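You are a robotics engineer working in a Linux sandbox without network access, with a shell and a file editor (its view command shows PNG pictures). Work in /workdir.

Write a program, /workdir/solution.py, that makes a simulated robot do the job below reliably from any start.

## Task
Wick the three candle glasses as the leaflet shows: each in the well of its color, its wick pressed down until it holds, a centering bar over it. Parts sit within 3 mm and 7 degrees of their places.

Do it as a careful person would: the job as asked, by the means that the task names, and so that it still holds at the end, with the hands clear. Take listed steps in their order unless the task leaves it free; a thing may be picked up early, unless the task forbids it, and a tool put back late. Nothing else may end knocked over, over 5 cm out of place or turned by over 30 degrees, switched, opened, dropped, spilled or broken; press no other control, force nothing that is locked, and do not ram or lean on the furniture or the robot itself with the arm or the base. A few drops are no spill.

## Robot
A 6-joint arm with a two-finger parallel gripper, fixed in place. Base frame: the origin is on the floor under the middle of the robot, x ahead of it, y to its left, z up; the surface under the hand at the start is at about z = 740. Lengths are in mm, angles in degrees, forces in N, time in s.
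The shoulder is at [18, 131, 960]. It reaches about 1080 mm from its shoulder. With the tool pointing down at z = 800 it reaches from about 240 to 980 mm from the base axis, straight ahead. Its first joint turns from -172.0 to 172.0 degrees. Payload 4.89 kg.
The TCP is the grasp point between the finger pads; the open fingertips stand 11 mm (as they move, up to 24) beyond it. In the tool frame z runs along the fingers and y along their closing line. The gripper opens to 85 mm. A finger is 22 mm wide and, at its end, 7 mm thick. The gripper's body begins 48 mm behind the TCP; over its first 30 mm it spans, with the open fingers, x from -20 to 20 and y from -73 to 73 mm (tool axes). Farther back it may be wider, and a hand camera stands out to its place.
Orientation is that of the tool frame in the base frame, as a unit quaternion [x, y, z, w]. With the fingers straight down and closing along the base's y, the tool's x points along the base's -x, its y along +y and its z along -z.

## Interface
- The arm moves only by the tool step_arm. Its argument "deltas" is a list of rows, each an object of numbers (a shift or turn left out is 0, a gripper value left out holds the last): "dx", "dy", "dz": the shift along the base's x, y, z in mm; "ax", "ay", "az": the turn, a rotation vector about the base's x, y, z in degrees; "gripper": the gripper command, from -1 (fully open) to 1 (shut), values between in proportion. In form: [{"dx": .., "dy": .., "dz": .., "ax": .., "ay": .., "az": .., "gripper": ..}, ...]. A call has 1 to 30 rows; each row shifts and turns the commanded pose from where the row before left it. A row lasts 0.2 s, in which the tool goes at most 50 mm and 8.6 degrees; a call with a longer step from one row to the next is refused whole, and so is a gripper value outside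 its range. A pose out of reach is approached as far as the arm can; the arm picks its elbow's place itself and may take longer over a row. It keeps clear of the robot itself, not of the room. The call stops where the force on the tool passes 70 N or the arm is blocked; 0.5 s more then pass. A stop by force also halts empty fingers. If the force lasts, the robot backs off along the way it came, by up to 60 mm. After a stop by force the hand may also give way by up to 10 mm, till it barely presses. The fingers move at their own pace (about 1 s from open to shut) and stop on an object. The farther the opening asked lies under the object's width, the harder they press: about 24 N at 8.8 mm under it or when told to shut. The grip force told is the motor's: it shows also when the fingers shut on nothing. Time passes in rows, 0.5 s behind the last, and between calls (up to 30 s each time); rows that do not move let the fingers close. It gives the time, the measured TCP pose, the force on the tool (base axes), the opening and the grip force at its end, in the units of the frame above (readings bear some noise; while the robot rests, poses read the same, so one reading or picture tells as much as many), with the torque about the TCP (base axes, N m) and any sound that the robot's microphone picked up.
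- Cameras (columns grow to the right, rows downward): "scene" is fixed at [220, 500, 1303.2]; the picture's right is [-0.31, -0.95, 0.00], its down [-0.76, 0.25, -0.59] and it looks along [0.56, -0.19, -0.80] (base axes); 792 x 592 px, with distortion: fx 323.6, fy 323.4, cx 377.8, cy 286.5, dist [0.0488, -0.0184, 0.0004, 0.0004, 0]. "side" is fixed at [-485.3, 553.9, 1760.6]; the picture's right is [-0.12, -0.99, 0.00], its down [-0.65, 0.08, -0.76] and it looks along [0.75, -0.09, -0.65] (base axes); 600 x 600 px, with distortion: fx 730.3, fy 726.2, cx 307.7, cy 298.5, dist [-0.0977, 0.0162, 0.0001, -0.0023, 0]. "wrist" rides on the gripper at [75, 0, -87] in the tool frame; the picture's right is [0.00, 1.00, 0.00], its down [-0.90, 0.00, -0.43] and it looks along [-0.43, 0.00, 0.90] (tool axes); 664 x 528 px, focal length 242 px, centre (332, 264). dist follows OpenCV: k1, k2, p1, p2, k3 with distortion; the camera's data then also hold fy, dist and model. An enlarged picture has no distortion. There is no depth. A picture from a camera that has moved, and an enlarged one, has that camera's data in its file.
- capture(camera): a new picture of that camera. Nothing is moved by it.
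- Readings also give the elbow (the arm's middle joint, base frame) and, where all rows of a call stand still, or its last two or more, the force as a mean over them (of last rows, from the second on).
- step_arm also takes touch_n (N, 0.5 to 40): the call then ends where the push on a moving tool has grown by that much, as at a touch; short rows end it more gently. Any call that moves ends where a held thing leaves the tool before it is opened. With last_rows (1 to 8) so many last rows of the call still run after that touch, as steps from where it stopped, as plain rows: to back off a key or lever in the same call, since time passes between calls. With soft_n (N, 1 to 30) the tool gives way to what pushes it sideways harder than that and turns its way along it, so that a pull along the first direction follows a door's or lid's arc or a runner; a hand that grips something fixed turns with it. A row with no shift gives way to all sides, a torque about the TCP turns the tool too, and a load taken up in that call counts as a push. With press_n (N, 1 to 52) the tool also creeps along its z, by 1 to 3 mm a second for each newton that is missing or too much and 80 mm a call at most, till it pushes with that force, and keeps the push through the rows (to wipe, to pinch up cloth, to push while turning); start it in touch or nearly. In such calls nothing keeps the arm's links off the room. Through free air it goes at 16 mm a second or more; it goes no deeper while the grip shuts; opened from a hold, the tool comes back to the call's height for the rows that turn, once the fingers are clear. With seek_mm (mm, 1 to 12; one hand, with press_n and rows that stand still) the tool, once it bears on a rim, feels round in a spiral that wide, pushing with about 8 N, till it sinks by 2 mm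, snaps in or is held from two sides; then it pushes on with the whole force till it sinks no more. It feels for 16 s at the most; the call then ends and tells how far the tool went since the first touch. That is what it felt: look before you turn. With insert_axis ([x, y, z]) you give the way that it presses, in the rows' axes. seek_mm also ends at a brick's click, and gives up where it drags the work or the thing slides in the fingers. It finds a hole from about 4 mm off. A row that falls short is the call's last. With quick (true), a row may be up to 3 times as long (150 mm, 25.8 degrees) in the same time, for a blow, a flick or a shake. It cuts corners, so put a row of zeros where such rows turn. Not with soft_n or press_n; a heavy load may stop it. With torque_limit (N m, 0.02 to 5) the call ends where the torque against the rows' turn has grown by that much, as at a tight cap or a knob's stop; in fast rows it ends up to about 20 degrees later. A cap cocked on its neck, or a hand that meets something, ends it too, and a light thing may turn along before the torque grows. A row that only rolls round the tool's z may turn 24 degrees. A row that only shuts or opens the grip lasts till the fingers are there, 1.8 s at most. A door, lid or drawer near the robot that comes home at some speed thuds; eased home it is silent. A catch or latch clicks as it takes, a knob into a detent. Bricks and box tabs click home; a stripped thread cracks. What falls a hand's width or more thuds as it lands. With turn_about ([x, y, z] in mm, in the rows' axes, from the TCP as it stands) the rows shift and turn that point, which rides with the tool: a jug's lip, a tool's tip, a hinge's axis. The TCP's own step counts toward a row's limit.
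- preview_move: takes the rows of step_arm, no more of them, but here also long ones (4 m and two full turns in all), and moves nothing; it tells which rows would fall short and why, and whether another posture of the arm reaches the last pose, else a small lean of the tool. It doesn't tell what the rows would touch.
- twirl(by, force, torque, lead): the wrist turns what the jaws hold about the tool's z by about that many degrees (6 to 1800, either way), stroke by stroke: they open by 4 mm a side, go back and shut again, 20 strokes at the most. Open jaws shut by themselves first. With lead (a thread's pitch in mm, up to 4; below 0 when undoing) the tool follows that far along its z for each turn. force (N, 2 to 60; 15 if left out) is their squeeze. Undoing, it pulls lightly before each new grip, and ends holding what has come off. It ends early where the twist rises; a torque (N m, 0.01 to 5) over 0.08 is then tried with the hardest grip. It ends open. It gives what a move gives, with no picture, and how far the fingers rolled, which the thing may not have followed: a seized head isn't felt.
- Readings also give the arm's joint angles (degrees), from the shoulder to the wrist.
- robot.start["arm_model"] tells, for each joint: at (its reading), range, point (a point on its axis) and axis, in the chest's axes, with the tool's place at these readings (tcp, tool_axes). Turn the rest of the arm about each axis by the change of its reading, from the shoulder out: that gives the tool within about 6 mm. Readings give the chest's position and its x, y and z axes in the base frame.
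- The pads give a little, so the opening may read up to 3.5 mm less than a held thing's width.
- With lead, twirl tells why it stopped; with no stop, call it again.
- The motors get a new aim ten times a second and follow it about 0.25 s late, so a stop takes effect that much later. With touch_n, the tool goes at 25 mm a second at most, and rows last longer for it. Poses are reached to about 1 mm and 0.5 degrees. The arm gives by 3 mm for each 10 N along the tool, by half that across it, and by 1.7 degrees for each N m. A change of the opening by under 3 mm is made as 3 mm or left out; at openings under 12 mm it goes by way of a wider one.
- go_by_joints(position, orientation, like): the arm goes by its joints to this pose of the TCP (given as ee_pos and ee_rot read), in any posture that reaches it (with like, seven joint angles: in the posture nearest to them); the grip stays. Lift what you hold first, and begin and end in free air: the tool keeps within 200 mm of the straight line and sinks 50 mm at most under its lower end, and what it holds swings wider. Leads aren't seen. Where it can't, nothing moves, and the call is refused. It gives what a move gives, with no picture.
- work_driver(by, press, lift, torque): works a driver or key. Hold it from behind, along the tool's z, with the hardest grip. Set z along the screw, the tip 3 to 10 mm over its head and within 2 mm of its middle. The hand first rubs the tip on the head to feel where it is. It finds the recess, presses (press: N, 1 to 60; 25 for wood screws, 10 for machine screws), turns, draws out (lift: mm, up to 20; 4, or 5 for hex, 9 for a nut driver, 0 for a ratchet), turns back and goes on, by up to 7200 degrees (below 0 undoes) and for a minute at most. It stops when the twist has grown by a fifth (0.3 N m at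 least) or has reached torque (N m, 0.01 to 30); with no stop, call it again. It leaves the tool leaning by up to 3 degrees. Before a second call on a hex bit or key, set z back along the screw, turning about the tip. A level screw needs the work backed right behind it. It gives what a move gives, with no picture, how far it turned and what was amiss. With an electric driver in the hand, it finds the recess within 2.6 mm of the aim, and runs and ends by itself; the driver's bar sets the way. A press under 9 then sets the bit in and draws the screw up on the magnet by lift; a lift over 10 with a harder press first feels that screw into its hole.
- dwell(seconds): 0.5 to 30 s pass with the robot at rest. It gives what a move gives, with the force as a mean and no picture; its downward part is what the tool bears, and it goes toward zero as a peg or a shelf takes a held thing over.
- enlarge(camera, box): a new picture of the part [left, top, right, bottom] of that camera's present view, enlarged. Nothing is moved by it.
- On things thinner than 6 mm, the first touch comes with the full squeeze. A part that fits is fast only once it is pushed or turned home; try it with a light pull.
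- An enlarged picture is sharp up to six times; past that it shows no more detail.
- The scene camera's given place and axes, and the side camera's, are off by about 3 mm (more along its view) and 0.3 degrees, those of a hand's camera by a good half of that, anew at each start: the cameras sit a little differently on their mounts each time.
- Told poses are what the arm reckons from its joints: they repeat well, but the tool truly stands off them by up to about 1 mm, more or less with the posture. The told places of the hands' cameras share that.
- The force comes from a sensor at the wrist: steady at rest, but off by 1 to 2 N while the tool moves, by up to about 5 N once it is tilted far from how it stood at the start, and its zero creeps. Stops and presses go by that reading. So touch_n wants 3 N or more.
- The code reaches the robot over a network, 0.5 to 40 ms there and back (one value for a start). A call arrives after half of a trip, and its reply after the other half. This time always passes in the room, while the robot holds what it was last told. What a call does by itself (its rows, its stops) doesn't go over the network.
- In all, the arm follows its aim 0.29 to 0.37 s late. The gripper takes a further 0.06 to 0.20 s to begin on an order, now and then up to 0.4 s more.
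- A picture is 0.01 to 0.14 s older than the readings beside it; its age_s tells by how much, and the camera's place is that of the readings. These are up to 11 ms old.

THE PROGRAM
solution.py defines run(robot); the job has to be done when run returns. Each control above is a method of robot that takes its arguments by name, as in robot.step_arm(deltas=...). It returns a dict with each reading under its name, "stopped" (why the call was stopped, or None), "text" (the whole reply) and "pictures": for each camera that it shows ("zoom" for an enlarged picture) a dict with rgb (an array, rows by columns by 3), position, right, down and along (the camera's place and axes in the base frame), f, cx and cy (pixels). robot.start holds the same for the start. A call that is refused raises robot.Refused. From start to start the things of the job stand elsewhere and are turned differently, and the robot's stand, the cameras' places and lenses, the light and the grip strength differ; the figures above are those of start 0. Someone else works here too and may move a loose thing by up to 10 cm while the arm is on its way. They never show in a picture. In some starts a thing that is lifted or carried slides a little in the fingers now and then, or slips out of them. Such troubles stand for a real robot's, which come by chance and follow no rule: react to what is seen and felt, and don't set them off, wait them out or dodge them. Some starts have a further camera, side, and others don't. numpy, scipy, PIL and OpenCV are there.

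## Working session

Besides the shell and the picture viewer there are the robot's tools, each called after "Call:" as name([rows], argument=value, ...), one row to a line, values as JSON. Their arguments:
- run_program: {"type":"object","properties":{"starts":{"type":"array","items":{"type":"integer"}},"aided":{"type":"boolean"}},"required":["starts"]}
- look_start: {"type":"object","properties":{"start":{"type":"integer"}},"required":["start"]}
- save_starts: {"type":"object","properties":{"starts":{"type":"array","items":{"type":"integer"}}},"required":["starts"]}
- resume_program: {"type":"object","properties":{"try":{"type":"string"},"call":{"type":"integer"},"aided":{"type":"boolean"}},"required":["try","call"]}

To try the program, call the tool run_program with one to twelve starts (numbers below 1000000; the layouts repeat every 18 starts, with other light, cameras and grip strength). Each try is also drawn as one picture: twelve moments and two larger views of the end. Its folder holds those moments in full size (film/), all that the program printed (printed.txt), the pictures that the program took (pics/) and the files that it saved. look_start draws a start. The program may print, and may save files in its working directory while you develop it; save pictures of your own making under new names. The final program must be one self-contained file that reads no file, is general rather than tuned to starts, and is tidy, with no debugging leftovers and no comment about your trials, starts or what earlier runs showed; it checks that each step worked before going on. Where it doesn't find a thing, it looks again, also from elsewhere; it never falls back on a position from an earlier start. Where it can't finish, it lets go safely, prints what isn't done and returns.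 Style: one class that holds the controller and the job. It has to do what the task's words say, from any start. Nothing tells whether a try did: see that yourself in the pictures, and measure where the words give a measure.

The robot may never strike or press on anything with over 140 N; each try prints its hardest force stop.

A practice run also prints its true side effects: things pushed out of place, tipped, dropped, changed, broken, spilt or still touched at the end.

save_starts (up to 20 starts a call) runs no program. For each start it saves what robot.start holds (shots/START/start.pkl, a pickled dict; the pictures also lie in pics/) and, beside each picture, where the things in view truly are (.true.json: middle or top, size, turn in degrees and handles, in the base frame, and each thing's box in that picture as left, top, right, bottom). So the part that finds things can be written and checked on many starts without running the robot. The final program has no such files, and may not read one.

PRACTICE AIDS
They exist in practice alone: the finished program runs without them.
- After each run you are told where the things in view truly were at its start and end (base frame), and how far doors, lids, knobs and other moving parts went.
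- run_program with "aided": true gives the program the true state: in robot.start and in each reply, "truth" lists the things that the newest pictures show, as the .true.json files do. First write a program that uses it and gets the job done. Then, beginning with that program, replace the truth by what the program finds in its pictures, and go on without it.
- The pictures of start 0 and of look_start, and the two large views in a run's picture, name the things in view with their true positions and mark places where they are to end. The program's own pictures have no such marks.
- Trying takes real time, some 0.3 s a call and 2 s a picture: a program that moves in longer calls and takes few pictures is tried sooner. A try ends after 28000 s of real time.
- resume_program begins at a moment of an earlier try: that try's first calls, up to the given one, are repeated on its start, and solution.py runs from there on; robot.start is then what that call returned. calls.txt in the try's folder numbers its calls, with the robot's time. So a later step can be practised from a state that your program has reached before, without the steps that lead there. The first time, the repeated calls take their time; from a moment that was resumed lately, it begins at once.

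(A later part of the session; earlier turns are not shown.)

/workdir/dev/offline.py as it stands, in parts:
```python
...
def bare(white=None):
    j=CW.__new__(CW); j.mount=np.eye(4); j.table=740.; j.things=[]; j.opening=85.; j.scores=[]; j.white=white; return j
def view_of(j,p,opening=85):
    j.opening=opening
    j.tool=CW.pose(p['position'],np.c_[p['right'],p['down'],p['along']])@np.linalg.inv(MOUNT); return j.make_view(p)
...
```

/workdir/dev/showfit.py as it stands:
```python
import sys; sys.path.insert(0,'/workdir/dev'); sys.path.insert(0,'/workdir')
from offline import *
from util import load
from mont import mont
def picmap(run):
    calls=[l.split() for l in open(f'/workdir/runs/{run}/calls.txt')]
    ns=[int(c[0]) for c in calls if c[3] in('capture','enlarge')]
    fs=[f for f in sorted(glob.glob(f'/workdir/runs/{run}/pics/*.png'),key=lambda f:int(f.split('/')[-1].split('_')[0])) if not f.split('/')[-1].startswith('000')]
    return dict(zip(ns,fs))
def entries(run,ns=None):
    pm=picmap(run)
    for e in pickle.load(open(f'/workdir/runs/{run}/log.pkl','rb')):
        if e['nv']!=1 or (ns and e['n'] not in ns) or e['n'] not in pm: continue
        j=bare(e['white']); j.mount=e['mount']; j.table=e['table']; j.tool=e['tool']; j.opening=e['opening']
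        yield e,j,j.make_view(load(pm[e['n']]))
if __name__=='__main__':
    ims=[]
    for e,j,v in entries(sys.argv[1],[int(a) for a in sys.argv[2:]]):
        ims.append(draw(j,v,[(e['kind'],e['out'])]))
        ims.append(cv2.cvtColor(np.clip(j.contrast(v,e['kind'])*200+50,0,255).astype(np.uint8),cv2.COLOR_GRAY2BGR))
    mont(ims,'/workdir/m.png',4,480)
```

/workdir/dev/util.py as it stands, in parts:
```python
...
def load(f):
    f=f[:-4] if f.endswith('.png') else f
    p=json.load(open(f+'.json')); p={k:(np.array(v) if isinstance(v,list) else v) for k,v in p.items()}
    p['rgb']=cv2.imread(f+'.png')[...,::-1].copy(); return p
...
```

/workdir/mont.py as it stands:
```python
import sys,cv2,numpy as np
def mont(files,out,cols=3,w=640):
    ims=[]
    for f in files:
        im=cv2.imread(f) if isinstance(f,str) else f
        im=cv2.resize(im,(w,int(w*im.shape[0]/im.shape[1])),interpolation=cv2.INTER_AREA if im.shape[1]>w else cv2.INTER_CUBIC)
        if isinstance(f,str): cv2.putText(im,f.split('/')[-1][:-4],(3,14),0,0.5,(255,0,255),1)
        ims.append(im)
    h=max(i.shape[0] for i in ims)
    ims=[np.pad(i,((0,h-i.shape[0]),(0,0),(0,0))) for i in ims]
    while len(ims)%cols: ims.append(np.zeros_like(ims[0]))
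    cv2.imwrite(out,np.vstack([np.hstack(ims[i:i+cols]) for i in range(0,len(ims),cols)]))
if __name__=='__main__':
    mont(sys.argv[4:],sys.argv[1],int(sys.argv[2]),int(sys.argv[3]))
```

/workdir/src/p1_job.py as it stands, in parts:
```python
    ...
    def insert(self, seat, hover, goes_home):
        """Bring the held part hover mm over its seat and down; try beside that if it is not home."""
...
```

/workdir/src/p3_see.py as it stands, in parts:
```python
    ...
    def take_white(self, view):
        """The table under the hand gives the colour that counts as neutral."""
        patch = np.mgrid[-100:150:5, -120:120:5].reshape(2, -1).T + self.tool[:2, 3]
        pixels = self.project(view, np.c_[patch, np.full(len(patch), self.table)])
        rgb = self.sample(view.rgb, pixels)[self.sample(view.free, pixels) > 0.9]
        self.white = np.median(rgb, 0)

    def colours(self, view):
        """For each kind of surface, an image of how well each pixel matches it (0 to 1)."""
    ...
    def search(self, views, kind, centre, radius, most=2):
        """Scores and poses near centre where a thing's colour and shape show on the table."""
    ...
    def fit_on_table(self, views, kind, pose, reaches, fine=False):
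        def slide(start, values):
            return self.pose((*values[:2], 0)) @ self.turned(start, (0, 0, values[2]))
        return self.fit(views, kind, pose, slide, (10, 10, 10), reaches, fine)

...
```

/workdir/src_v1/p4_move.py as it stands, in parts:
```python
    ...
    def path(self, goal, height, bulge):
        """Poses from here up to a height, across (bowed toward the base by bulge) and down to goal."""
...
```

```bash
cd /workdir && cat > dev/t_tray.py <<'E'
import sys; sys.path.insert(0,'/workdir/dev')
from showfit import *
ims=[]
for run in sys.argv[1:]:
    st=load(f'/workdir/runs/{run}/pics/000_wrist.png'); j=bare(); v0=view_of(j,st); j.take_white(v0); print(run,'white',j.white)
    f=sorted(glob.glob(f'/workdir/runs/{run}/pics/*wrist.png'))[1]
    v=view_of(j,load(f)); j.table_outline=None
    ims+=[np.clip(v.rgb-4,0,255).astype(np.uint8)[...,::-1].copy(),cv2.cvtColor((j.colours(v)['tray']*255).astype(np.uint8),cv2.COLOR_GRAY2BGR),cv2.cvtColor((j.colours(v)['table']*255).astype(np.uint8),cv2.COLOR_GRAY2BGR)]
    for s,P in j.search([v],'tray',j.tool,500):
        Q,q=j.fit_on_table([v],'tray',P,(12,8,5,3,2)); print('  ',s,Q[:3,3],q)
mont(ims,'/workdir/m.png',3,560)
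E
rm -f m.png; python3 dev/t_tray.py 021_start109 021_start105
```

```text
021_start109 white [258.6  258.56 258.12]
021_start105 white [149.89 149.16 145.15]
   0.59377086 [586.34 375.56 740.  ] 0.5594149908592322
   0.5098551 [549.12 423.96 740.  ] 0.26618705035971224
```

View /workdir/m.png

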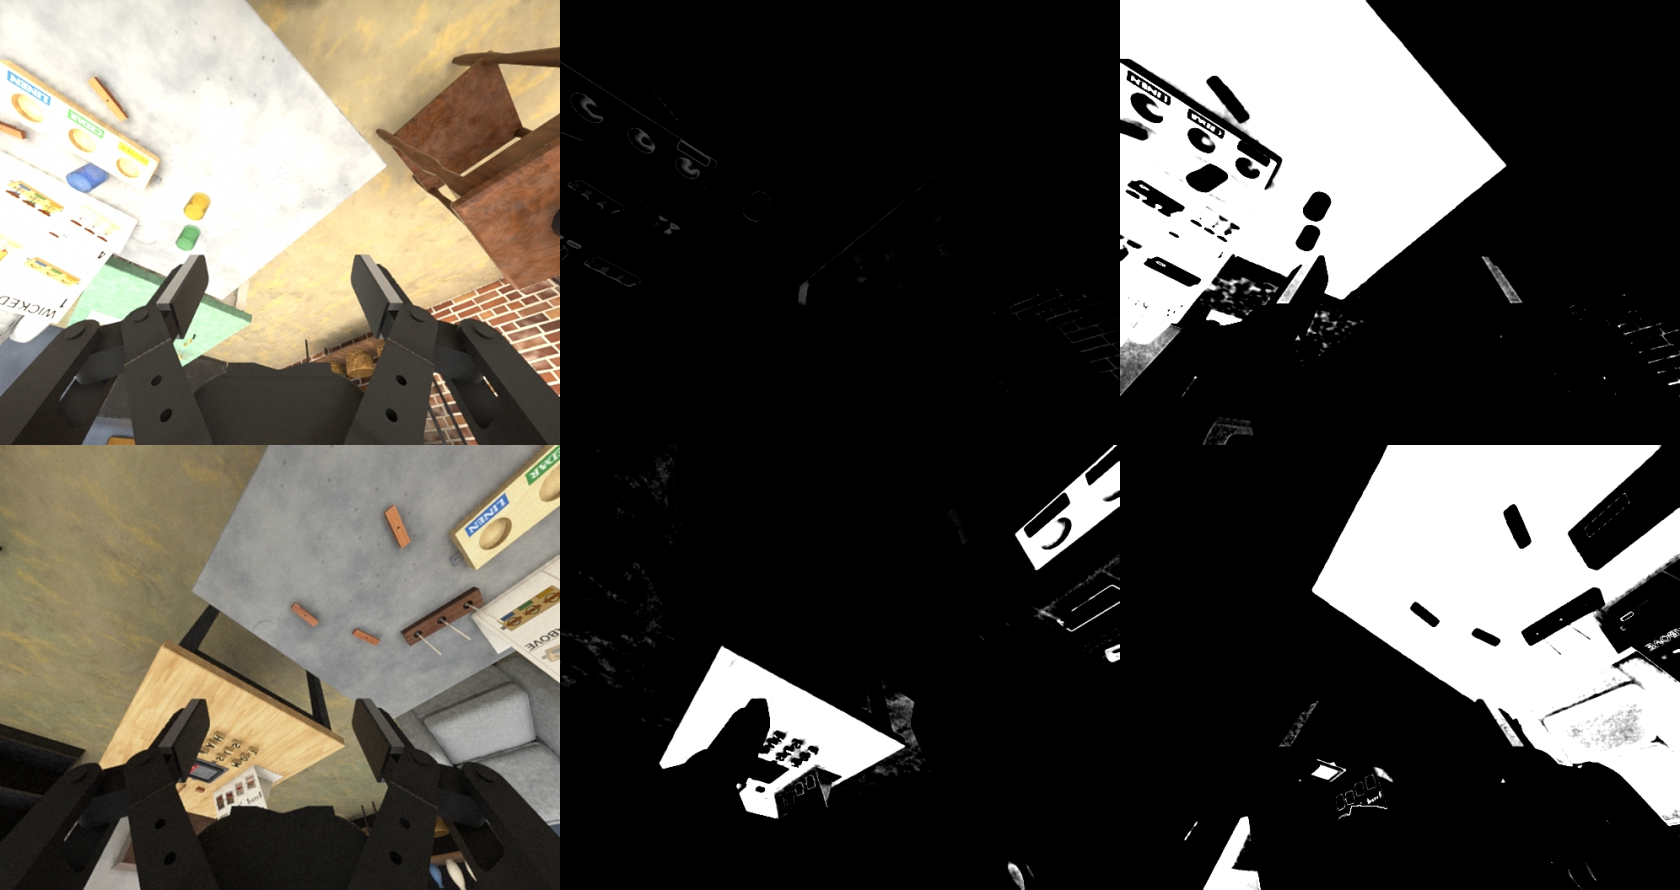

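Call:
save_starts(starts=[200,201,202,203,204,205,206,207,208,209,210,211,212,213,214,215,216,217,218,219])

```text
shots/200: start.pkl, pics/000_scene.true.json, pics/000_wrist.true.json, pics/000_side.true.json
shots/201: start.pkl, pics/000_scene.true.json, pics/000_wrist.true.json, pics/000_side.true.json
shots/202: start.pkl, pics/000_scene.true.json, pics/000_wrist.true.json, pics/000_side.true.json
shots/203: start.pkl, pics/000_scene.true.json, pics/000_wrist.true.json, pics/000_side.true.json
shots/204: start.pkl, pics/000_scene.true.json, pics/000_wrist.true.json, pics/000_side.true.json
shots/205: start.pkl, pics/000_scene.true.json, pics/000_wrist.true.json, pics/000_side.true.json
shots/206: start.pkl, pics/000_scene.true.json, pics/000_wrist.true.json, pics/000_side.true.json
shots/207: start.pkl, pics/000_scene.true.json, pics/000_wrist.true.json, pics/000_side.true.json
shots/208: start.pkl, pics/000_scene.true.json, pics/000_wrist.true.json, pics/000_side.true.json
shots/209: start.pkl, pics/000_scene.true.json, pics/000_wrist.true.json, pics/000_side.true.json
shots/210: start.pkl, pics/000_scene.true.json, pics/000_wrist.true.json, pics/000_side.true.json
shots/211: start.pkl, pics/000_scene.true.json, pics/000_wrist.true.json, pics/000_side.true.json
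shots/212: start.pkl, pics/000_scene.true.json, pics/000_wrist.true.json, pics/000_side.true.json
shots/213: start.pkl, pics/000_scene.true.json, pics/000_wrist.true.json, pics/000_side.true.json
shots/214: start.pkl, pics/000_scene.true.json, pics/000_wrist.true.json, pics/000_side.true.json
shots/215: start.pkl, pics/000_scene.true.json, pics/000_wrist.true.json, pics/000_side.true.json
shots/216: start.pkl, pics/000_scene.true.json, pics/000_wrist.true.json, pics/000_side.true.json
shots/217: start.pkl, pics/000_scene.true.json, pics/000_wrist.true.json, pics/000_side.true.json
shots/218: start.pkl, pics/000_scene.true.json, pics/000_wrist.true.json, pics/000_side.true.json
shots/219: start.pkl, pics/000_scene.true.json, pics/000_wrist.true.json, pics/000_side.true.json
```

Call:
save_starts(starts=[220,221,222,223,224,225,226,227,228,229,230,231,232,233,234,235,236,237,238,239])

```text
shots/220: start.pkl, pics/000_scene.true.json, pics/000_wrist.true.json, pics/000_side.true.json
shots/221: start.pkl, pics/000_scene.true.json, pics/000_wrist.true.json, pics/000_side.true.json
shots/222: start.pkl, pics/000_scene.true.json, pics/000_wrist.true.json, pics/000_side.true.json
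shots/223: start.pkl, pics/000_scene.true.json, pics/000_wrist.true.json, pics/000_side.true.json
shots/224: start.pkl, pics/000_scene.true.json, pics/000_wrist.true.json, pics/000_side.true.json
shots/225: start.pkl, pics/000_scene.true.json, pics/000_wrist.true.json, pics/000_side.true.json
shots/226: start.pkl, pics/000_scene.true.json, pics/000_wrist.true.json, pics/000_side.true.json
shots/227: start.pkl, pics/000_scene.true.json, pics/000_wrist.true.json, pics/000_side.true.json
shots/228: start.pkl, pics/000_scene.true.json, pics/000_wrist.true.json, pics/000_side.true.json
shots/229: start.pkl, pics/000_scene.true.json, pics/000_wrist.true.json, pics/000_side.true.json
shots/230: start.pkl, pics/000_scene.true.json, pics/000_wrist.true.json, pics/000_side.true.json
shots/231: start.pkl, pics/000_scene.true.json, pics/000_wrist.true.json, pics/000_side.true.json
shots/232: start.pkl, pics/000_scene.true.json, pics/000_wrist.true.json, pics/000_side.true.json
shots/233: start.pkl, pics/000_scene.true.json, pics/000_wrist.true.json, pics/000_side.true.json
shots/234: start.pkl, pics/000_scene.true.json, pics/000_wrist.true.json, pics/000_side.true.json
shots/235: start.pkl, pics/000_scene.true.json, pics/000_wrist.true.json, pics/000_side.true.json
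shots/236: start.pkl, pics/000_scene.true.json, pics/000_wrist.true.json, pics/000_side.true.json
shots/237: start.pkl, pics/000_scene.true.json, pics/000_wrist.true.json, pics/000_side.true.json
shots/238: start.pkl, pics/000_scene.true.json, pics/000_wrist.true.json, pics/000_side.true.json
shots/239: start.pkl, pics/000_scene.true.json, pics/000_wrist.true.json, pics/000_side.true.json
```

Call:
save_starts(starts=[240,241,242,243,244,245,246,247,248,249,250,251,252,253,254,255,256,257,258,259])

```text
shots/240: start.pkl, pics/000_scene.true.json, pics/000_wrist.true.json, pics/000_side.true.json
shots/241: start.pkl, pics/000_scene.true.json, pics/000_wrist.true.json, pics/000_side.true.json
shots/242: start.pkl, pics/000_scene.true.json, pics/000_wrist.true.json, pics/000_side.true.json
shots/243: start.pkl, pics/000_scene.true.json, pics/000_wrist.true.json, pics/000_side.true.json
shots/244: start.pkl, pics/000_scene.true.json, pics/000_wrist.true.json, pics/000_side.true.json
shots/245: start.pkl, pics/000_scene.true.json, pics/000_wrist.true.json, pics/000_side.true.json
shots/246: start.pkl, pics/000_scene.true.json, pics/000_wrist.true.json, pics/000_side.true.json
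shots/247: start.pkl, pics/000_scene.true.json, pics/000_wrist.true.json, pics/000_side.true.json
shots/248: start.pkl, pics/000_scene.true.json, pics/000_wrist.true.json, pics/000_side.true.json
shots/249: start.pkl, pics/000_scene.true.json, pics/000_wrist.true.json, pics/000_side.true.json
shots/250: start.pkl, pics/000_scene.true.json, pics/000_wrist.true.json, pics/000_side.true.json
shots/251: start.pkl, pics/000_scene.true.json, pics/000_wrist.true.json, pics/000_side.true.json
shots/252: start.pkl, pics/000_scene.true.json, pics/000_wrist.true.json, pics/000_side.true.json
shots/253: start.pkl, pics/000_scene.true.json, pics/000_wrist.true.json, pics/000_side.true.json
shots/254: start.pkl, pics/000_scene.true.json, pics/000_wrist.true.json, pics/000_side.true.json
shots/255: start.pkl, pics/000_scene.true.json, pics/000_wrist.true.json, pics/000_side.true.json
shots/256: start.pkl, pics/000_scene.true.json, pics/000_wrist.true.json, pics/000_side.true.json
shots/257: start.pkl, pics/000_scene.true.json, pics/000_wrist.true.json, pics/000_side.true.json
shots/258: start.pkl, pics/000_scene.true.json, pics/000_wrist.true.json, pics/000_side.true.json
shots/259: start.pkl, pics/000_scene.true.json, pics/000_wrist.true.json, pics/000_side.true.json
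```

Call:
save_starts(starts=[260,261,262,263,264,265,266,267,268,269,270,271,272,273,274,275,276,277,105,109])

```text
shots/260: start.pkl, pics/000_scene.true.json, pics/000_wrist.true.json, pics/000_side.true.json
shots/261: start.pkl, pics/000_scene.true.json, pics/000_wrist.true.json, pics/000_side.true.json
shots/262: start.pkl, pics/000_scene.true.json, pics/000_wrist.true.json, pics/000_side.true.json
shots/263: start.pkl, pics/000_scene.true.json, pics/000_wrist.true.json, pics/000_side.true.json
shots/264: start.pkl, pics/000_scene.true.json, pics/000_wrist.true.json, pics/000_side.true.json
shots/265: start.pkl, pics/000_scene.true.json, pics/000_wrist.true.json, pics/000_side.true.json
shots/266: start.pkl, pics/000_scene.true.json, pics/000_wrist.true.json, pics/000_side.true.json
shots/267: start.pkl, pics/000_scene.true.json, pics/000_wrist.true.json, pics/000_side.true.json
shots/268: start.pkl, pics/000_scene.true.json, pics/000_wrist.true.json, pics/000_side.true.json
shots/269: start.pkl, pics/000_scene.true.json, pics/000_wrist.true.json, pics/000_side.true.json
shots/270: start.pkl, pics/000_scene.true.json, pics/000_wrist.true.json, pics/000_side.true.json
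shots/271: start.pkl, pics/000_scene.true.json, pics/000_wrist.true.json, pics/000_side.true.json
shots/272: start.pkl, pics/000_scene.true.json, pics/000_wrist.true.json, pics/000_side.true.json
shots/273: start.pkl, pics/000_scene.true.json, pics/000_wrist.true.json, pics/000_side.true.json
shots/274: start.pkl, pics/000_scene.true.json, pics/000_wrist.true.json, pics/000_side.true.json
shots/275: start.pkl, pics/000_scene.true.json, pics/000_wrist.true.json, pics/000_side.true.json
shots/276: start.pkl, pics/000_scene.true.json, pics/000_wrist.true.json, pics/000_side.true.json
shots/277: start.pkl, pics/000_scene.true.json, pics/000_wrist.true.json, pics/000_side.true.json
shots/105: start.pkl, pics/000_scene.true.json, pics/000_wrist.true.json, pics/000_side.true.json
shots/109: start.pkl, pics/000_scene.true.json, pics/000_wrist.true.json, pics/000_side.true.json
```

```bash
cd /workdir && wc -l src/*.py && cat src/p0_head.py src/p1_job.py
```

```text
   67 src/p0_head.py
  364 src/p1_job.py
  116 src/p2_geom.py
  473 src/p3_see.py
  308 src/p4_move.py
   12 src/p5_boxes.py
    4 src/p9_tail.py
 1344 total
"""Wick three candle glasses: glasses into their wells, wicks pressed home, centering bars on top.

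Everything is found with the hand camera, which is first calibrated on the tray. Poses are 4 x 4
matrices in the base frame (mm). A thing's origin is the middle of its foot, with z along its
upright axis and x along its length.
"""
import re
from itertools import permutations, product
from types import SimpleNamespace

import cv2
import numpy as np
from scipy import ndimage
from scipy.optimize import least_squares
from scipy.spatial.transform import Rotation


class CandleWicker:
    """The arm's controller, its eyes and the job. A step that fails raises RuntimeError."""

    # Hue of each glass and of its label, in degrees, with the table's grey as white.
    HUES = {"yellow": 51, "green": 128, "blue": -143}

    # Sizes of the parts.
    TRAY = (-150, 150, -62, 42, 22)  # x from, x to, y from, y to, height; wells lie on y = 0
    WELL_X, WELL_RADIUS, WELL_FLOOR = (-100, 0, 100), 27.6, 8
    LABEL = (-35, 35, -58, -34)
    GLASS_RADIUS, GLASS_HEIGHT, GLASS_FLOOR, GLASS_WALL = 27, 66, 6, 2.1
    STAND = (-90, 90, -25, 25, 18)
    SOCKET_X, SOCKET_RADIUS, SOCKET_FLOOR = (-60, 0, 60), 11, 6
    WICK_LENGTH, WICK_WIDTH, TAB_RADIUS = 111, 3, 10.05
    BAR = (-40, 40, -9, 9, 14)
    BAR_STEP, BAR_BOSS, BAR_HOLE, BAR_FUNNEL = 4, 22, 2.3, 4.7
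    LEAFLET_HALF, LEAFLET_BACK, LEAFLET_HEIGHT = 210, 125, 268

    # The hand.
    FULL_OPENING, PALM = 85, -48
    TOOL_DOWN = np.diag([-1.0, 1.0, -1.0])
    HAND_BOXES = np.array([[(-24, -77, -82), (24, 77, -45)],  # palm (tool frame)
                           [(-44, -66, -150), (44, 66, -68)],  # gripper body
                           [(30, -29, -134), (112, 29, -68)],  # camera
                           [(-52, -52, -240), (52, 52, -136)]], float)  # flange
    JOINT_RADIUS = 58

    # Heights: of a carried thing over the table, and of the hand over a grasp when it looks.
    CARRY_HEIGHT, HOVER = 30, 60

    def __init__(self, robot):
        self.robot = robot
        self.sounds = []
        self.note(robot.start)
        self.aim = self.tool.copy()
        self.idle_force = self.force
        self.read_arm(robot.start)
        self.table = 740.0
        self.table_outline = None
        self.mount = np.eye(4)
        self.things = []
        self.held = None
        self.wells = {}
        self.missed = []
        first = self.make_view(robot.start["pictures"]["wrist"])
        self.told_mount = np.linalg.inv(self.tool) @ first.told
        self.lens = first.lens
        self.picture_size = np.array(first.rgb.shape[1::-1])
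        self.take_white(first)

    # ------------------------------------------------------------------ the job

    def run(self):
        steps = [(part, colour) for part in ("glass", "wick", "bar") for colour in self.HUES]
        try:
            self.find_layout()
            for _ in range(3):
                while steps:
                    self.install(*steps[0])
                    steps.pop(0)
                steps = self.review()
                if not steps:
                    break
        except (RuntimeError, self.robot.Refused) as trouble:
            print(f"Stopped: {trouble}.")
        left = ", ".join(f"{colour} {part}" for part, colour in steps)
        print(f"Not done: {left}." if steps else "All three glasses are wicked.")
        self.rise_to(260)

    def install(self, part, colour):
        """Put one part in its place at the well of this colour, starting afresh after a mishap."""
        height, put = {"glass": (0, self.put_glass), "wick": (self.GLASS_FLOOR, self.put_wick),
                       "bar": (self.GLASS_HEIGHT - self.BAR_STEP, self.put_bar)}[part]
        seat = self.raised(self.wells[colour], height)
        for _ in range(10):
            try:
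                thing = self.locate(colour if part == "glass" else part)
                self.pick(thing)
                put(seat)
                self.release(seat)
                if part != "wick" and not self.shows_in_place(thing):
                    raise RuntimeError("it does not show in its place")
                thing.placed, thing.astray = colour, False
                return
            except (RuntimeError, self.robot.Refused) as trouble:
                print(f"{colour} {part}: {trouble}")
                self.let_go()
        raise RuntimeError(f"the {colour} {part} could not be put in place")

    def put_glass(self, seat):
        depth = self.TRAY[4] - self.WELL_FLOOR
        self.insert(seat, depth + 8, lambda goal: self.lower(goal, push=8) < depth - 4)

    def put_wick(self, seat):
        def press_home(goal):
            if self.lower(goal, push=3) < 10:
                room = self.apply(self.held.hold, (0, 0, self.WICK_LENGTH))[2] - self.PALM
                self.press_down(self.raised(self.tool, -room - 12), 40)
            return "snap" in self.sounds

        self.insert(seat, self.GLASS_HEIGHT - self.GLASS_FLOOR + 8, press_home)

    def put_bar(self, seat):
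        wick_top = self.GLASS_FLOOR + self.WICK_LENGTH
        hover = wick_top - self.GLASS_HEIGHT + self.BAR_STEP + 8
        self.insert(seat, hover, lambda goal: self.lower(goal, push=5) < 2.5)

    def insert(self, seat, hover, goes_home):
        """Bring the held part hover mm over its seat and down; try beside that if it is not home."""
        for offset in ((0, 0), (0, 0), (2, 0), (-2, 0), (0, 2), (0, -2)):
            goal = self.carry(seat @ self.pose((*offset, 0)), hover)
            if goes_home(goal):
                return
            self.move(self.raised(self.aim, goal[2, 3] + hover - self.aim[2, 3]))
            self.check_hold()
        raise RuntimeError("it does not go home")

    def shows_in_place(self, thing):
        """Whether a glass or bar is seen where it was put. If it is seen beside that, note it."""
        def vary(start, values):
            return start @ self.pose(values[:3], (0, 0, values[3]))

        view = self.zoom(self.apply(thing.pose, self.corners(thing.kind)))
        play = 1 if thing.kind == "bar" else 0.3
        pose, share = self.fit([view], thing.kind, thing.pose, vary, (play, play, 3, 3), (2, 1.5, 1),
                               thing.kind == "bar")
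        off = pose[:3, 3] - thing.pose[:3, 3]
        return share > 0.4 and np.linalg.norm(off[:2]) < 3 and off[2] < 3

    def review(self):
        """The steps to do again because a bar no longer shows on its glass."""
        steps = []
        for bar in self.all_of("bar"):
            self.travel(self.viewpoint(bar.pose[:3, 3], 230, self.heading(bar.pose[:, 1]), 15))
            if not self.shows_in_place(bar):
                steps.append(("bar", bar.placed))
                bar.placed, bar.astray = None, True
        return steps

    # ------------------------------------------------------------------ handling

    def pick(self, thing):
        grasp = self.plan_grasp(thing)
        self.travel(self.raised(grasp.tool, self.HOVER), grasp.opening)
        before = thing.pose
        self.measure(thing.stand or thing)
        if self.distance(before, thing.pose) > 4:
            raise RuntimeError("it has moved")
        tool = thing.pose @ np.linalg.inv(before) @ grasp.tool
        self.settle(self.raised(tool, self.HOVER - 5))
        thing.astray = True
        if self.move(tool, touch_n=5):
            self.settle(tool)
        elif self.distance(self.tool, tool) > 4:
            raise RuntimeError("the fingers met something")
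        self.grip(0)
        if abs(self.opening - grasp.width) > min(4.5, grasp.width / 2):
            raise RuntimeError("the fingers did not close on it")
        thing.hold = np.linalg.inv(self.tool) @ thing.pose
        thing.hold[1, 3] -= self.apply(thing.hold, self.middle(thing.kind))[1]
        thing.stand, thing.width = None, self.opening
        self.forget(thing)
        self.held = thing
        self.move(self.raised(self.aim, self.CARRY_HEIGHT))
        if self.tilt(thing.pose) > 20 or thing.width > 60:
            raise RuntimeError("it has to be set down straight and taken anew")
        self.check_hold()

    def check_hold(self, look=True):
        """Make sure that the thing is still held, and see how. Gives how far its foot has slid."""
        thing = self.held
        if self.opening < thing.width - min(5, thing.width / 2):
            thing.pose = self.pose((*(self.tool @ thing.hold)[:2, 3], self.table))
            self.things.append(thing)
            self.held = None
            raise RuntimeError("it slipped out of the fingers")
        before = thing.hold
        if look:
            thing.hold = self.find_hold(thing)
        return self.distance(before, thing.hold)

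    def carry(self, seat, hover, parking=False):
        """Bring the held thing to hover mm over a seat. Gives the tool's pose that would seat it."""
        touches = 0
        for _ in range(10):
            goal = self.plan_placing(seat, parking)
            for leg in self.route(self.raised(goal, hover), extra=12 * touches):
                arrived = self.move(*leg, touch_n=4)
                touches += not arrived
                if self.check_hold(not parking) > 3 or not arrived:
                    break
            else:
                goal = self.plan_placing(seat, parking, like=goal)
                self.settle(self.raised(goal, hover - 2))
                return goal
        raise RuntimeError("it could not be carried to its place")

    def lower(self, goal, push):
        """Lower the held thing until it bears this push. Gives how far over goal that is."""
        self.sounds.clear()
        self.idle_force = self.force
        self.press_down(self.raised(goal, -6), push)
        return self.tool[2, 3] - goal[2, 3]

    def release(self, pose):
        """Open the fingers round the held thing, which then rests at pose, and rise clear of it."""
        thing, self.held = self.held, None
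        self.move(self.raised(self.aim, max(self.tool[2, 3] - self.aim[2, 3], 0)))
        self.grip(self.opening + 11)
        thing.pose = pose
        self.things.append(thing)
        self.move(self.raised(self.aim, 80))

    def let_go(self):
        """Set whatever is held on a free spot, as upright as it can be; raise the open hand."""
        for seat in self.parking_seats() if self.held else ():
            try:
                self.lower(self.carry(seat, 25, parking=True), push=3)
                break
            except RuntimeError:
                if not self.held:
                    break
        if self.held:
            self.lower(self.raised(self.tool, self.table - self.lowest(self.tool, self.held)), push=3)
            self.release(self.tool @ self.held.hold)
        elif self.tool[2, 3] < self.table + 170:
            self.grip(self.opening + 11)
        self.rise_to(170)

    def rise_to(self, height):
        self.move(self.raised(self.aim, max(self.table + height - self.aim[2, 3], 0)))

    # ------------------------------------------------------------------ where things are

    def all_of(self, kind):
        return [thing for thing in self.things if thing.kind == kind]

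    def add(self, kind, pose, stand=None):
        """Note a thing. It is placed at a colour's well; astray, it may lie any way round."""
        thing = SimpleNamespace(kind=kind, pose=pose, stand=stand, placed=None, astray=False)
        self.things.append(thing)
        if kind == "stand":
            for x in self.SOCKET_X:
                self.add("wick", pose @ self.pose((x, 0, self.SOCKET_FLOOR)), thing)
        return thing

    def forget(self, thing):
        self.things = [other for other in self.things if other is not thing]

    def shift(self, thing, pose):
        """Note a thing's new pose. The stand takes its wicks along."""
        if thing.kind in ("stand", "bar") and pose[:3, 0] @ thing.pose[:3, 0] < 0:
            pose = pose @ self.pose(turn=(0, 0, 180))
        for wick in self.things:
            if wick.stand is thing:
                wick.pose = pose @ np.linalg.inv(thing.pose) @ wick.pose
        thing.pose = pose

    def overview(self, azimuth, radius=540):
        """A view over the table from high up, in this direction from the arm's base."""
        toward = np.array([np.cos(np.radians(azimuth)), np.sin(np.radians(azimuth))])
        self.travel(self.tool_pose((*(self.base + radius * toward), self.table + 440), azimuth, 12),
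                    self.FULL_OPENING)
        return self.capture()

    def survey(self, spread=26, radius=540):
        middle = self.heading(self.tray.pose[:2, 3] - self.base)
        return [self.overview(middle + turn, radius) for turn in (-spread, 0, spread)]

    def find_layout(self):
        self.find_tray()
        views = self.survey()
        self.outline_table(views)
        self.find_leaflet(views)
        self.update(views, self.tray.pose, 600)
        views += self.calibrate()
        self.read_labels(views[-2:])
        self.update(views, self.tray.pose, 600)

    def find_tray(self):
        start = self.heading(self.tool[:2, 3] - self.base)
        self.move(self.raised(self.tool, max(self.table + 400 - self.tool[2, 3], 0)))
        for turn in (0, 25, -25, 50, -50, 75, -75):
            view = self.overview(start + turn)
            for _, pose in self.search([view], "tray", self.tool, 500):
                pose, share = self.fit_on_table([view], "tray", pose, (12, 8, 5, 3, 2))
                if share > 0.4:
                    self.tray = self.add("tray", pose)
                    return
        raise RuntimeError("the tray was not found")

    def find_leaflet(self, views):
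        fits = [self.fit_on_table(views, "leaflet", pose, (16, 10, 6, 3))
                for _, pose in self.search(views, "leaflet", self.tray.pose, 450)]
        if fits:
            self.add("leaflet", max(fits, key=lambda fit: fit[1])[0])

    def calibrate(self):
        """Find the camera's true mounting and the tray's pose from close views from several sides.

        Gives two wide views taken on the way.
        """
        top = self.apply(self.tray.pose, self.rectangle(*self.TRAY))
        across = self.heading(self.tray.pose[:, 1])
        close, wide = [], []
        for turn, lean in ((0, 25), (75, 0), (0, 0), (-75, 0), (-160, -15)):
            self.travel(self.viewpoint(top.mean(0), 270, across + turn, lean))
            close.append(self.zoom(top))
            if abs(turn) == 75:
                wide.append(self.capture())

        def vary(start, values):
            self.mount = self.pose(values[4:7], values[7:])
            return start @ self.pose(values[:3], (0, 0, values[3]))

        spreads = (10, 10, 3, 10, 3, 3, 5, 0.3, 0.3, 0.3)
        pose, share = self.fit(close, "tray", self.tray.pose, vary, spreads, (8, 5, 3, 1.5, 1, 1))
        if share < 0.6:
            raise RuntimeError("the tray could not be measured")
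        self.tray.pose, self.table = pose, pose[2, 3]
        return wide

    def read_labels(self, views):
        """Give each well the colour of its label."""
        x0, x1, y0, y1 = self.LABEL
        patch = np.mgrid[x0 + 3:x1 - 2:2, y0 + 2:y1 - 1:2, self.TRAY[4]:self.TRAY[4] + 1]

        def match(x, colour):
            label = self.apply(self.tray.pose, patch.reshape(3, -1).T + (x, 0, 0))
            return sum(self.sample(self.colours(view)[colour], self.project(view, label)).mean()
                       for view in views)

        order = max(permutations(self.WELL_X), key=lambda xs: sum(map(match, xs, self.HUES)))
        if sorted(map(match, order, self.HUES))[1] < 0.3:
            raise RuntimeError("the labels of the wells could not be told apart")
        for colour, x in zip(self.HUES, order):
            self.wells[colour] = self.tray.pose @ self.pose((x, 0, self.WELL_FLOOR))

    def update(self, views, centre, radius):
        """Bring the loose things near centre up to date. Gives those that the views show."""
        shown = []
        for kind in ("stand", *self.HUES, "bar"):
            known = [thing for thing in self.all_of(kind) if not thing.placed]
            count = (len(self.WELL_X) if kind == "bar" else 1) - len(self.all_of(kind)) + len(known)
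            if not count:
                continue
            found = []
            for score, pose in self.search(views, kind, centre, radius, count + 2):
                pose, share = self.fit_on_table(views, kind, pose, (10, 6, 3, 2))
                if share > 0.4:
                    found.append((score * share, pose))
            found = [pose for _, pose in sorted(found, key=lambda item: -item[0])[:count]]
            found.sort(key=lambda pose: min((self.distance(pose, t.pose) for t in known), default=0))
            for pose in found:
                old = min(known, key=lambda thing: self.distance(pose, thing.pose), default=None)
                room = len(self.all_of(kind)) < (len(self.WELL_X) if kind == "bar" else 1)
                if old is None or (room and self.distance(pose, old.pose) > 20):
                    shown.append(self.add(kind, pose))
                elif len(views) > 1 or self.distance(pose, old.pose) < 150:
                    self.shift(old, pose)
                    known = [thing for thing in known if thing is not old]
                    shown.append(old)
        return shown

    def locate(self, kind):
        """A loose part of this kind, just seen from close by. One that is astray comes first."""
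        for turn, spread, radius in ((0, 26, 540), (70, 16, 680), (-70, 40, 600), (140, 30, 520)):
            views = []
            loose = [thing for thing in self.all_of(kind) if not thing.placed]
            if loose:
                first = min(loose, key=lambda t: (not t.astray, self.distance(t.pose, self.tray.pose)))
                pose = first.pose
                yaw = self.heading(pose[:2, 3] - self.base) + turn
                self.travel(self.viewpoint(pose[:3, 3], 300, yaw), self.FULL_OPENING)
                views.append(self.capture())
                shown = self.update(views, pose, 180)
                if first.astray:
                    if self.recover(first, yaw - turn / 2):
                        return first
                else:
                    loose = [thing for thing in self.all_of(kind)
                             if any((thing.stand or thing) is other for other in shown)]
                    if loose:
                        return min(loose, key=lambda thing: self.distance(thing.pose, pose))
            self.update(views + self.survey(spread, radius), self.tray.pose, 600)
        raise RuntimeError("it was not found")

    def recover(self, thing, yaw):
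        """Look for a part from three sides, widely and then closely. True if it was found."""
        pose = thing.pose
        for radius, distance, least in ((170, 320, 0.3), (70, 250, 0.48)):
            centre = self.apply(pose, self.middle(thing.kind))
            space = np.vstack([self.circle(radius, z, corners=8) + (*centre[:2], 0) for z in
                               (self.table, self.apply(pose, self.corners(thing.kind))[:, 2].max())])
            views = []
            for turn in (-100, 0, 100):
                self.travel(self.viewpoint(centre, distance, yaw + turn, 20), self.FULL_OPENING)
                views.append(self.zoom(space, 0))
            pose, share = self.find_in_space(views, thing, pose, radius)
            if share < least:
                return False
        thing.pose, thing.stand = pose, None
        return True

    def measure(self, thing):
        """Take a thing's exact pose from an enlarged view."""
        view = self.zoom(self.apply(thing.pose, self.corners(thing.kind)))
        pose = thing.pose
        if not thing.astray:
            pose, _ = self.fit_on_table([view], thing.kind, pose, (6, 3))
        pose, share = self.fit_on_table([view], thing.kind, pose, (2, 1.5, 1), thing.kind not in self.HUES)
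        if share < 0.45:
            raise RuntimeError("it is not where it was")
        self.shift(thing, pose)
```

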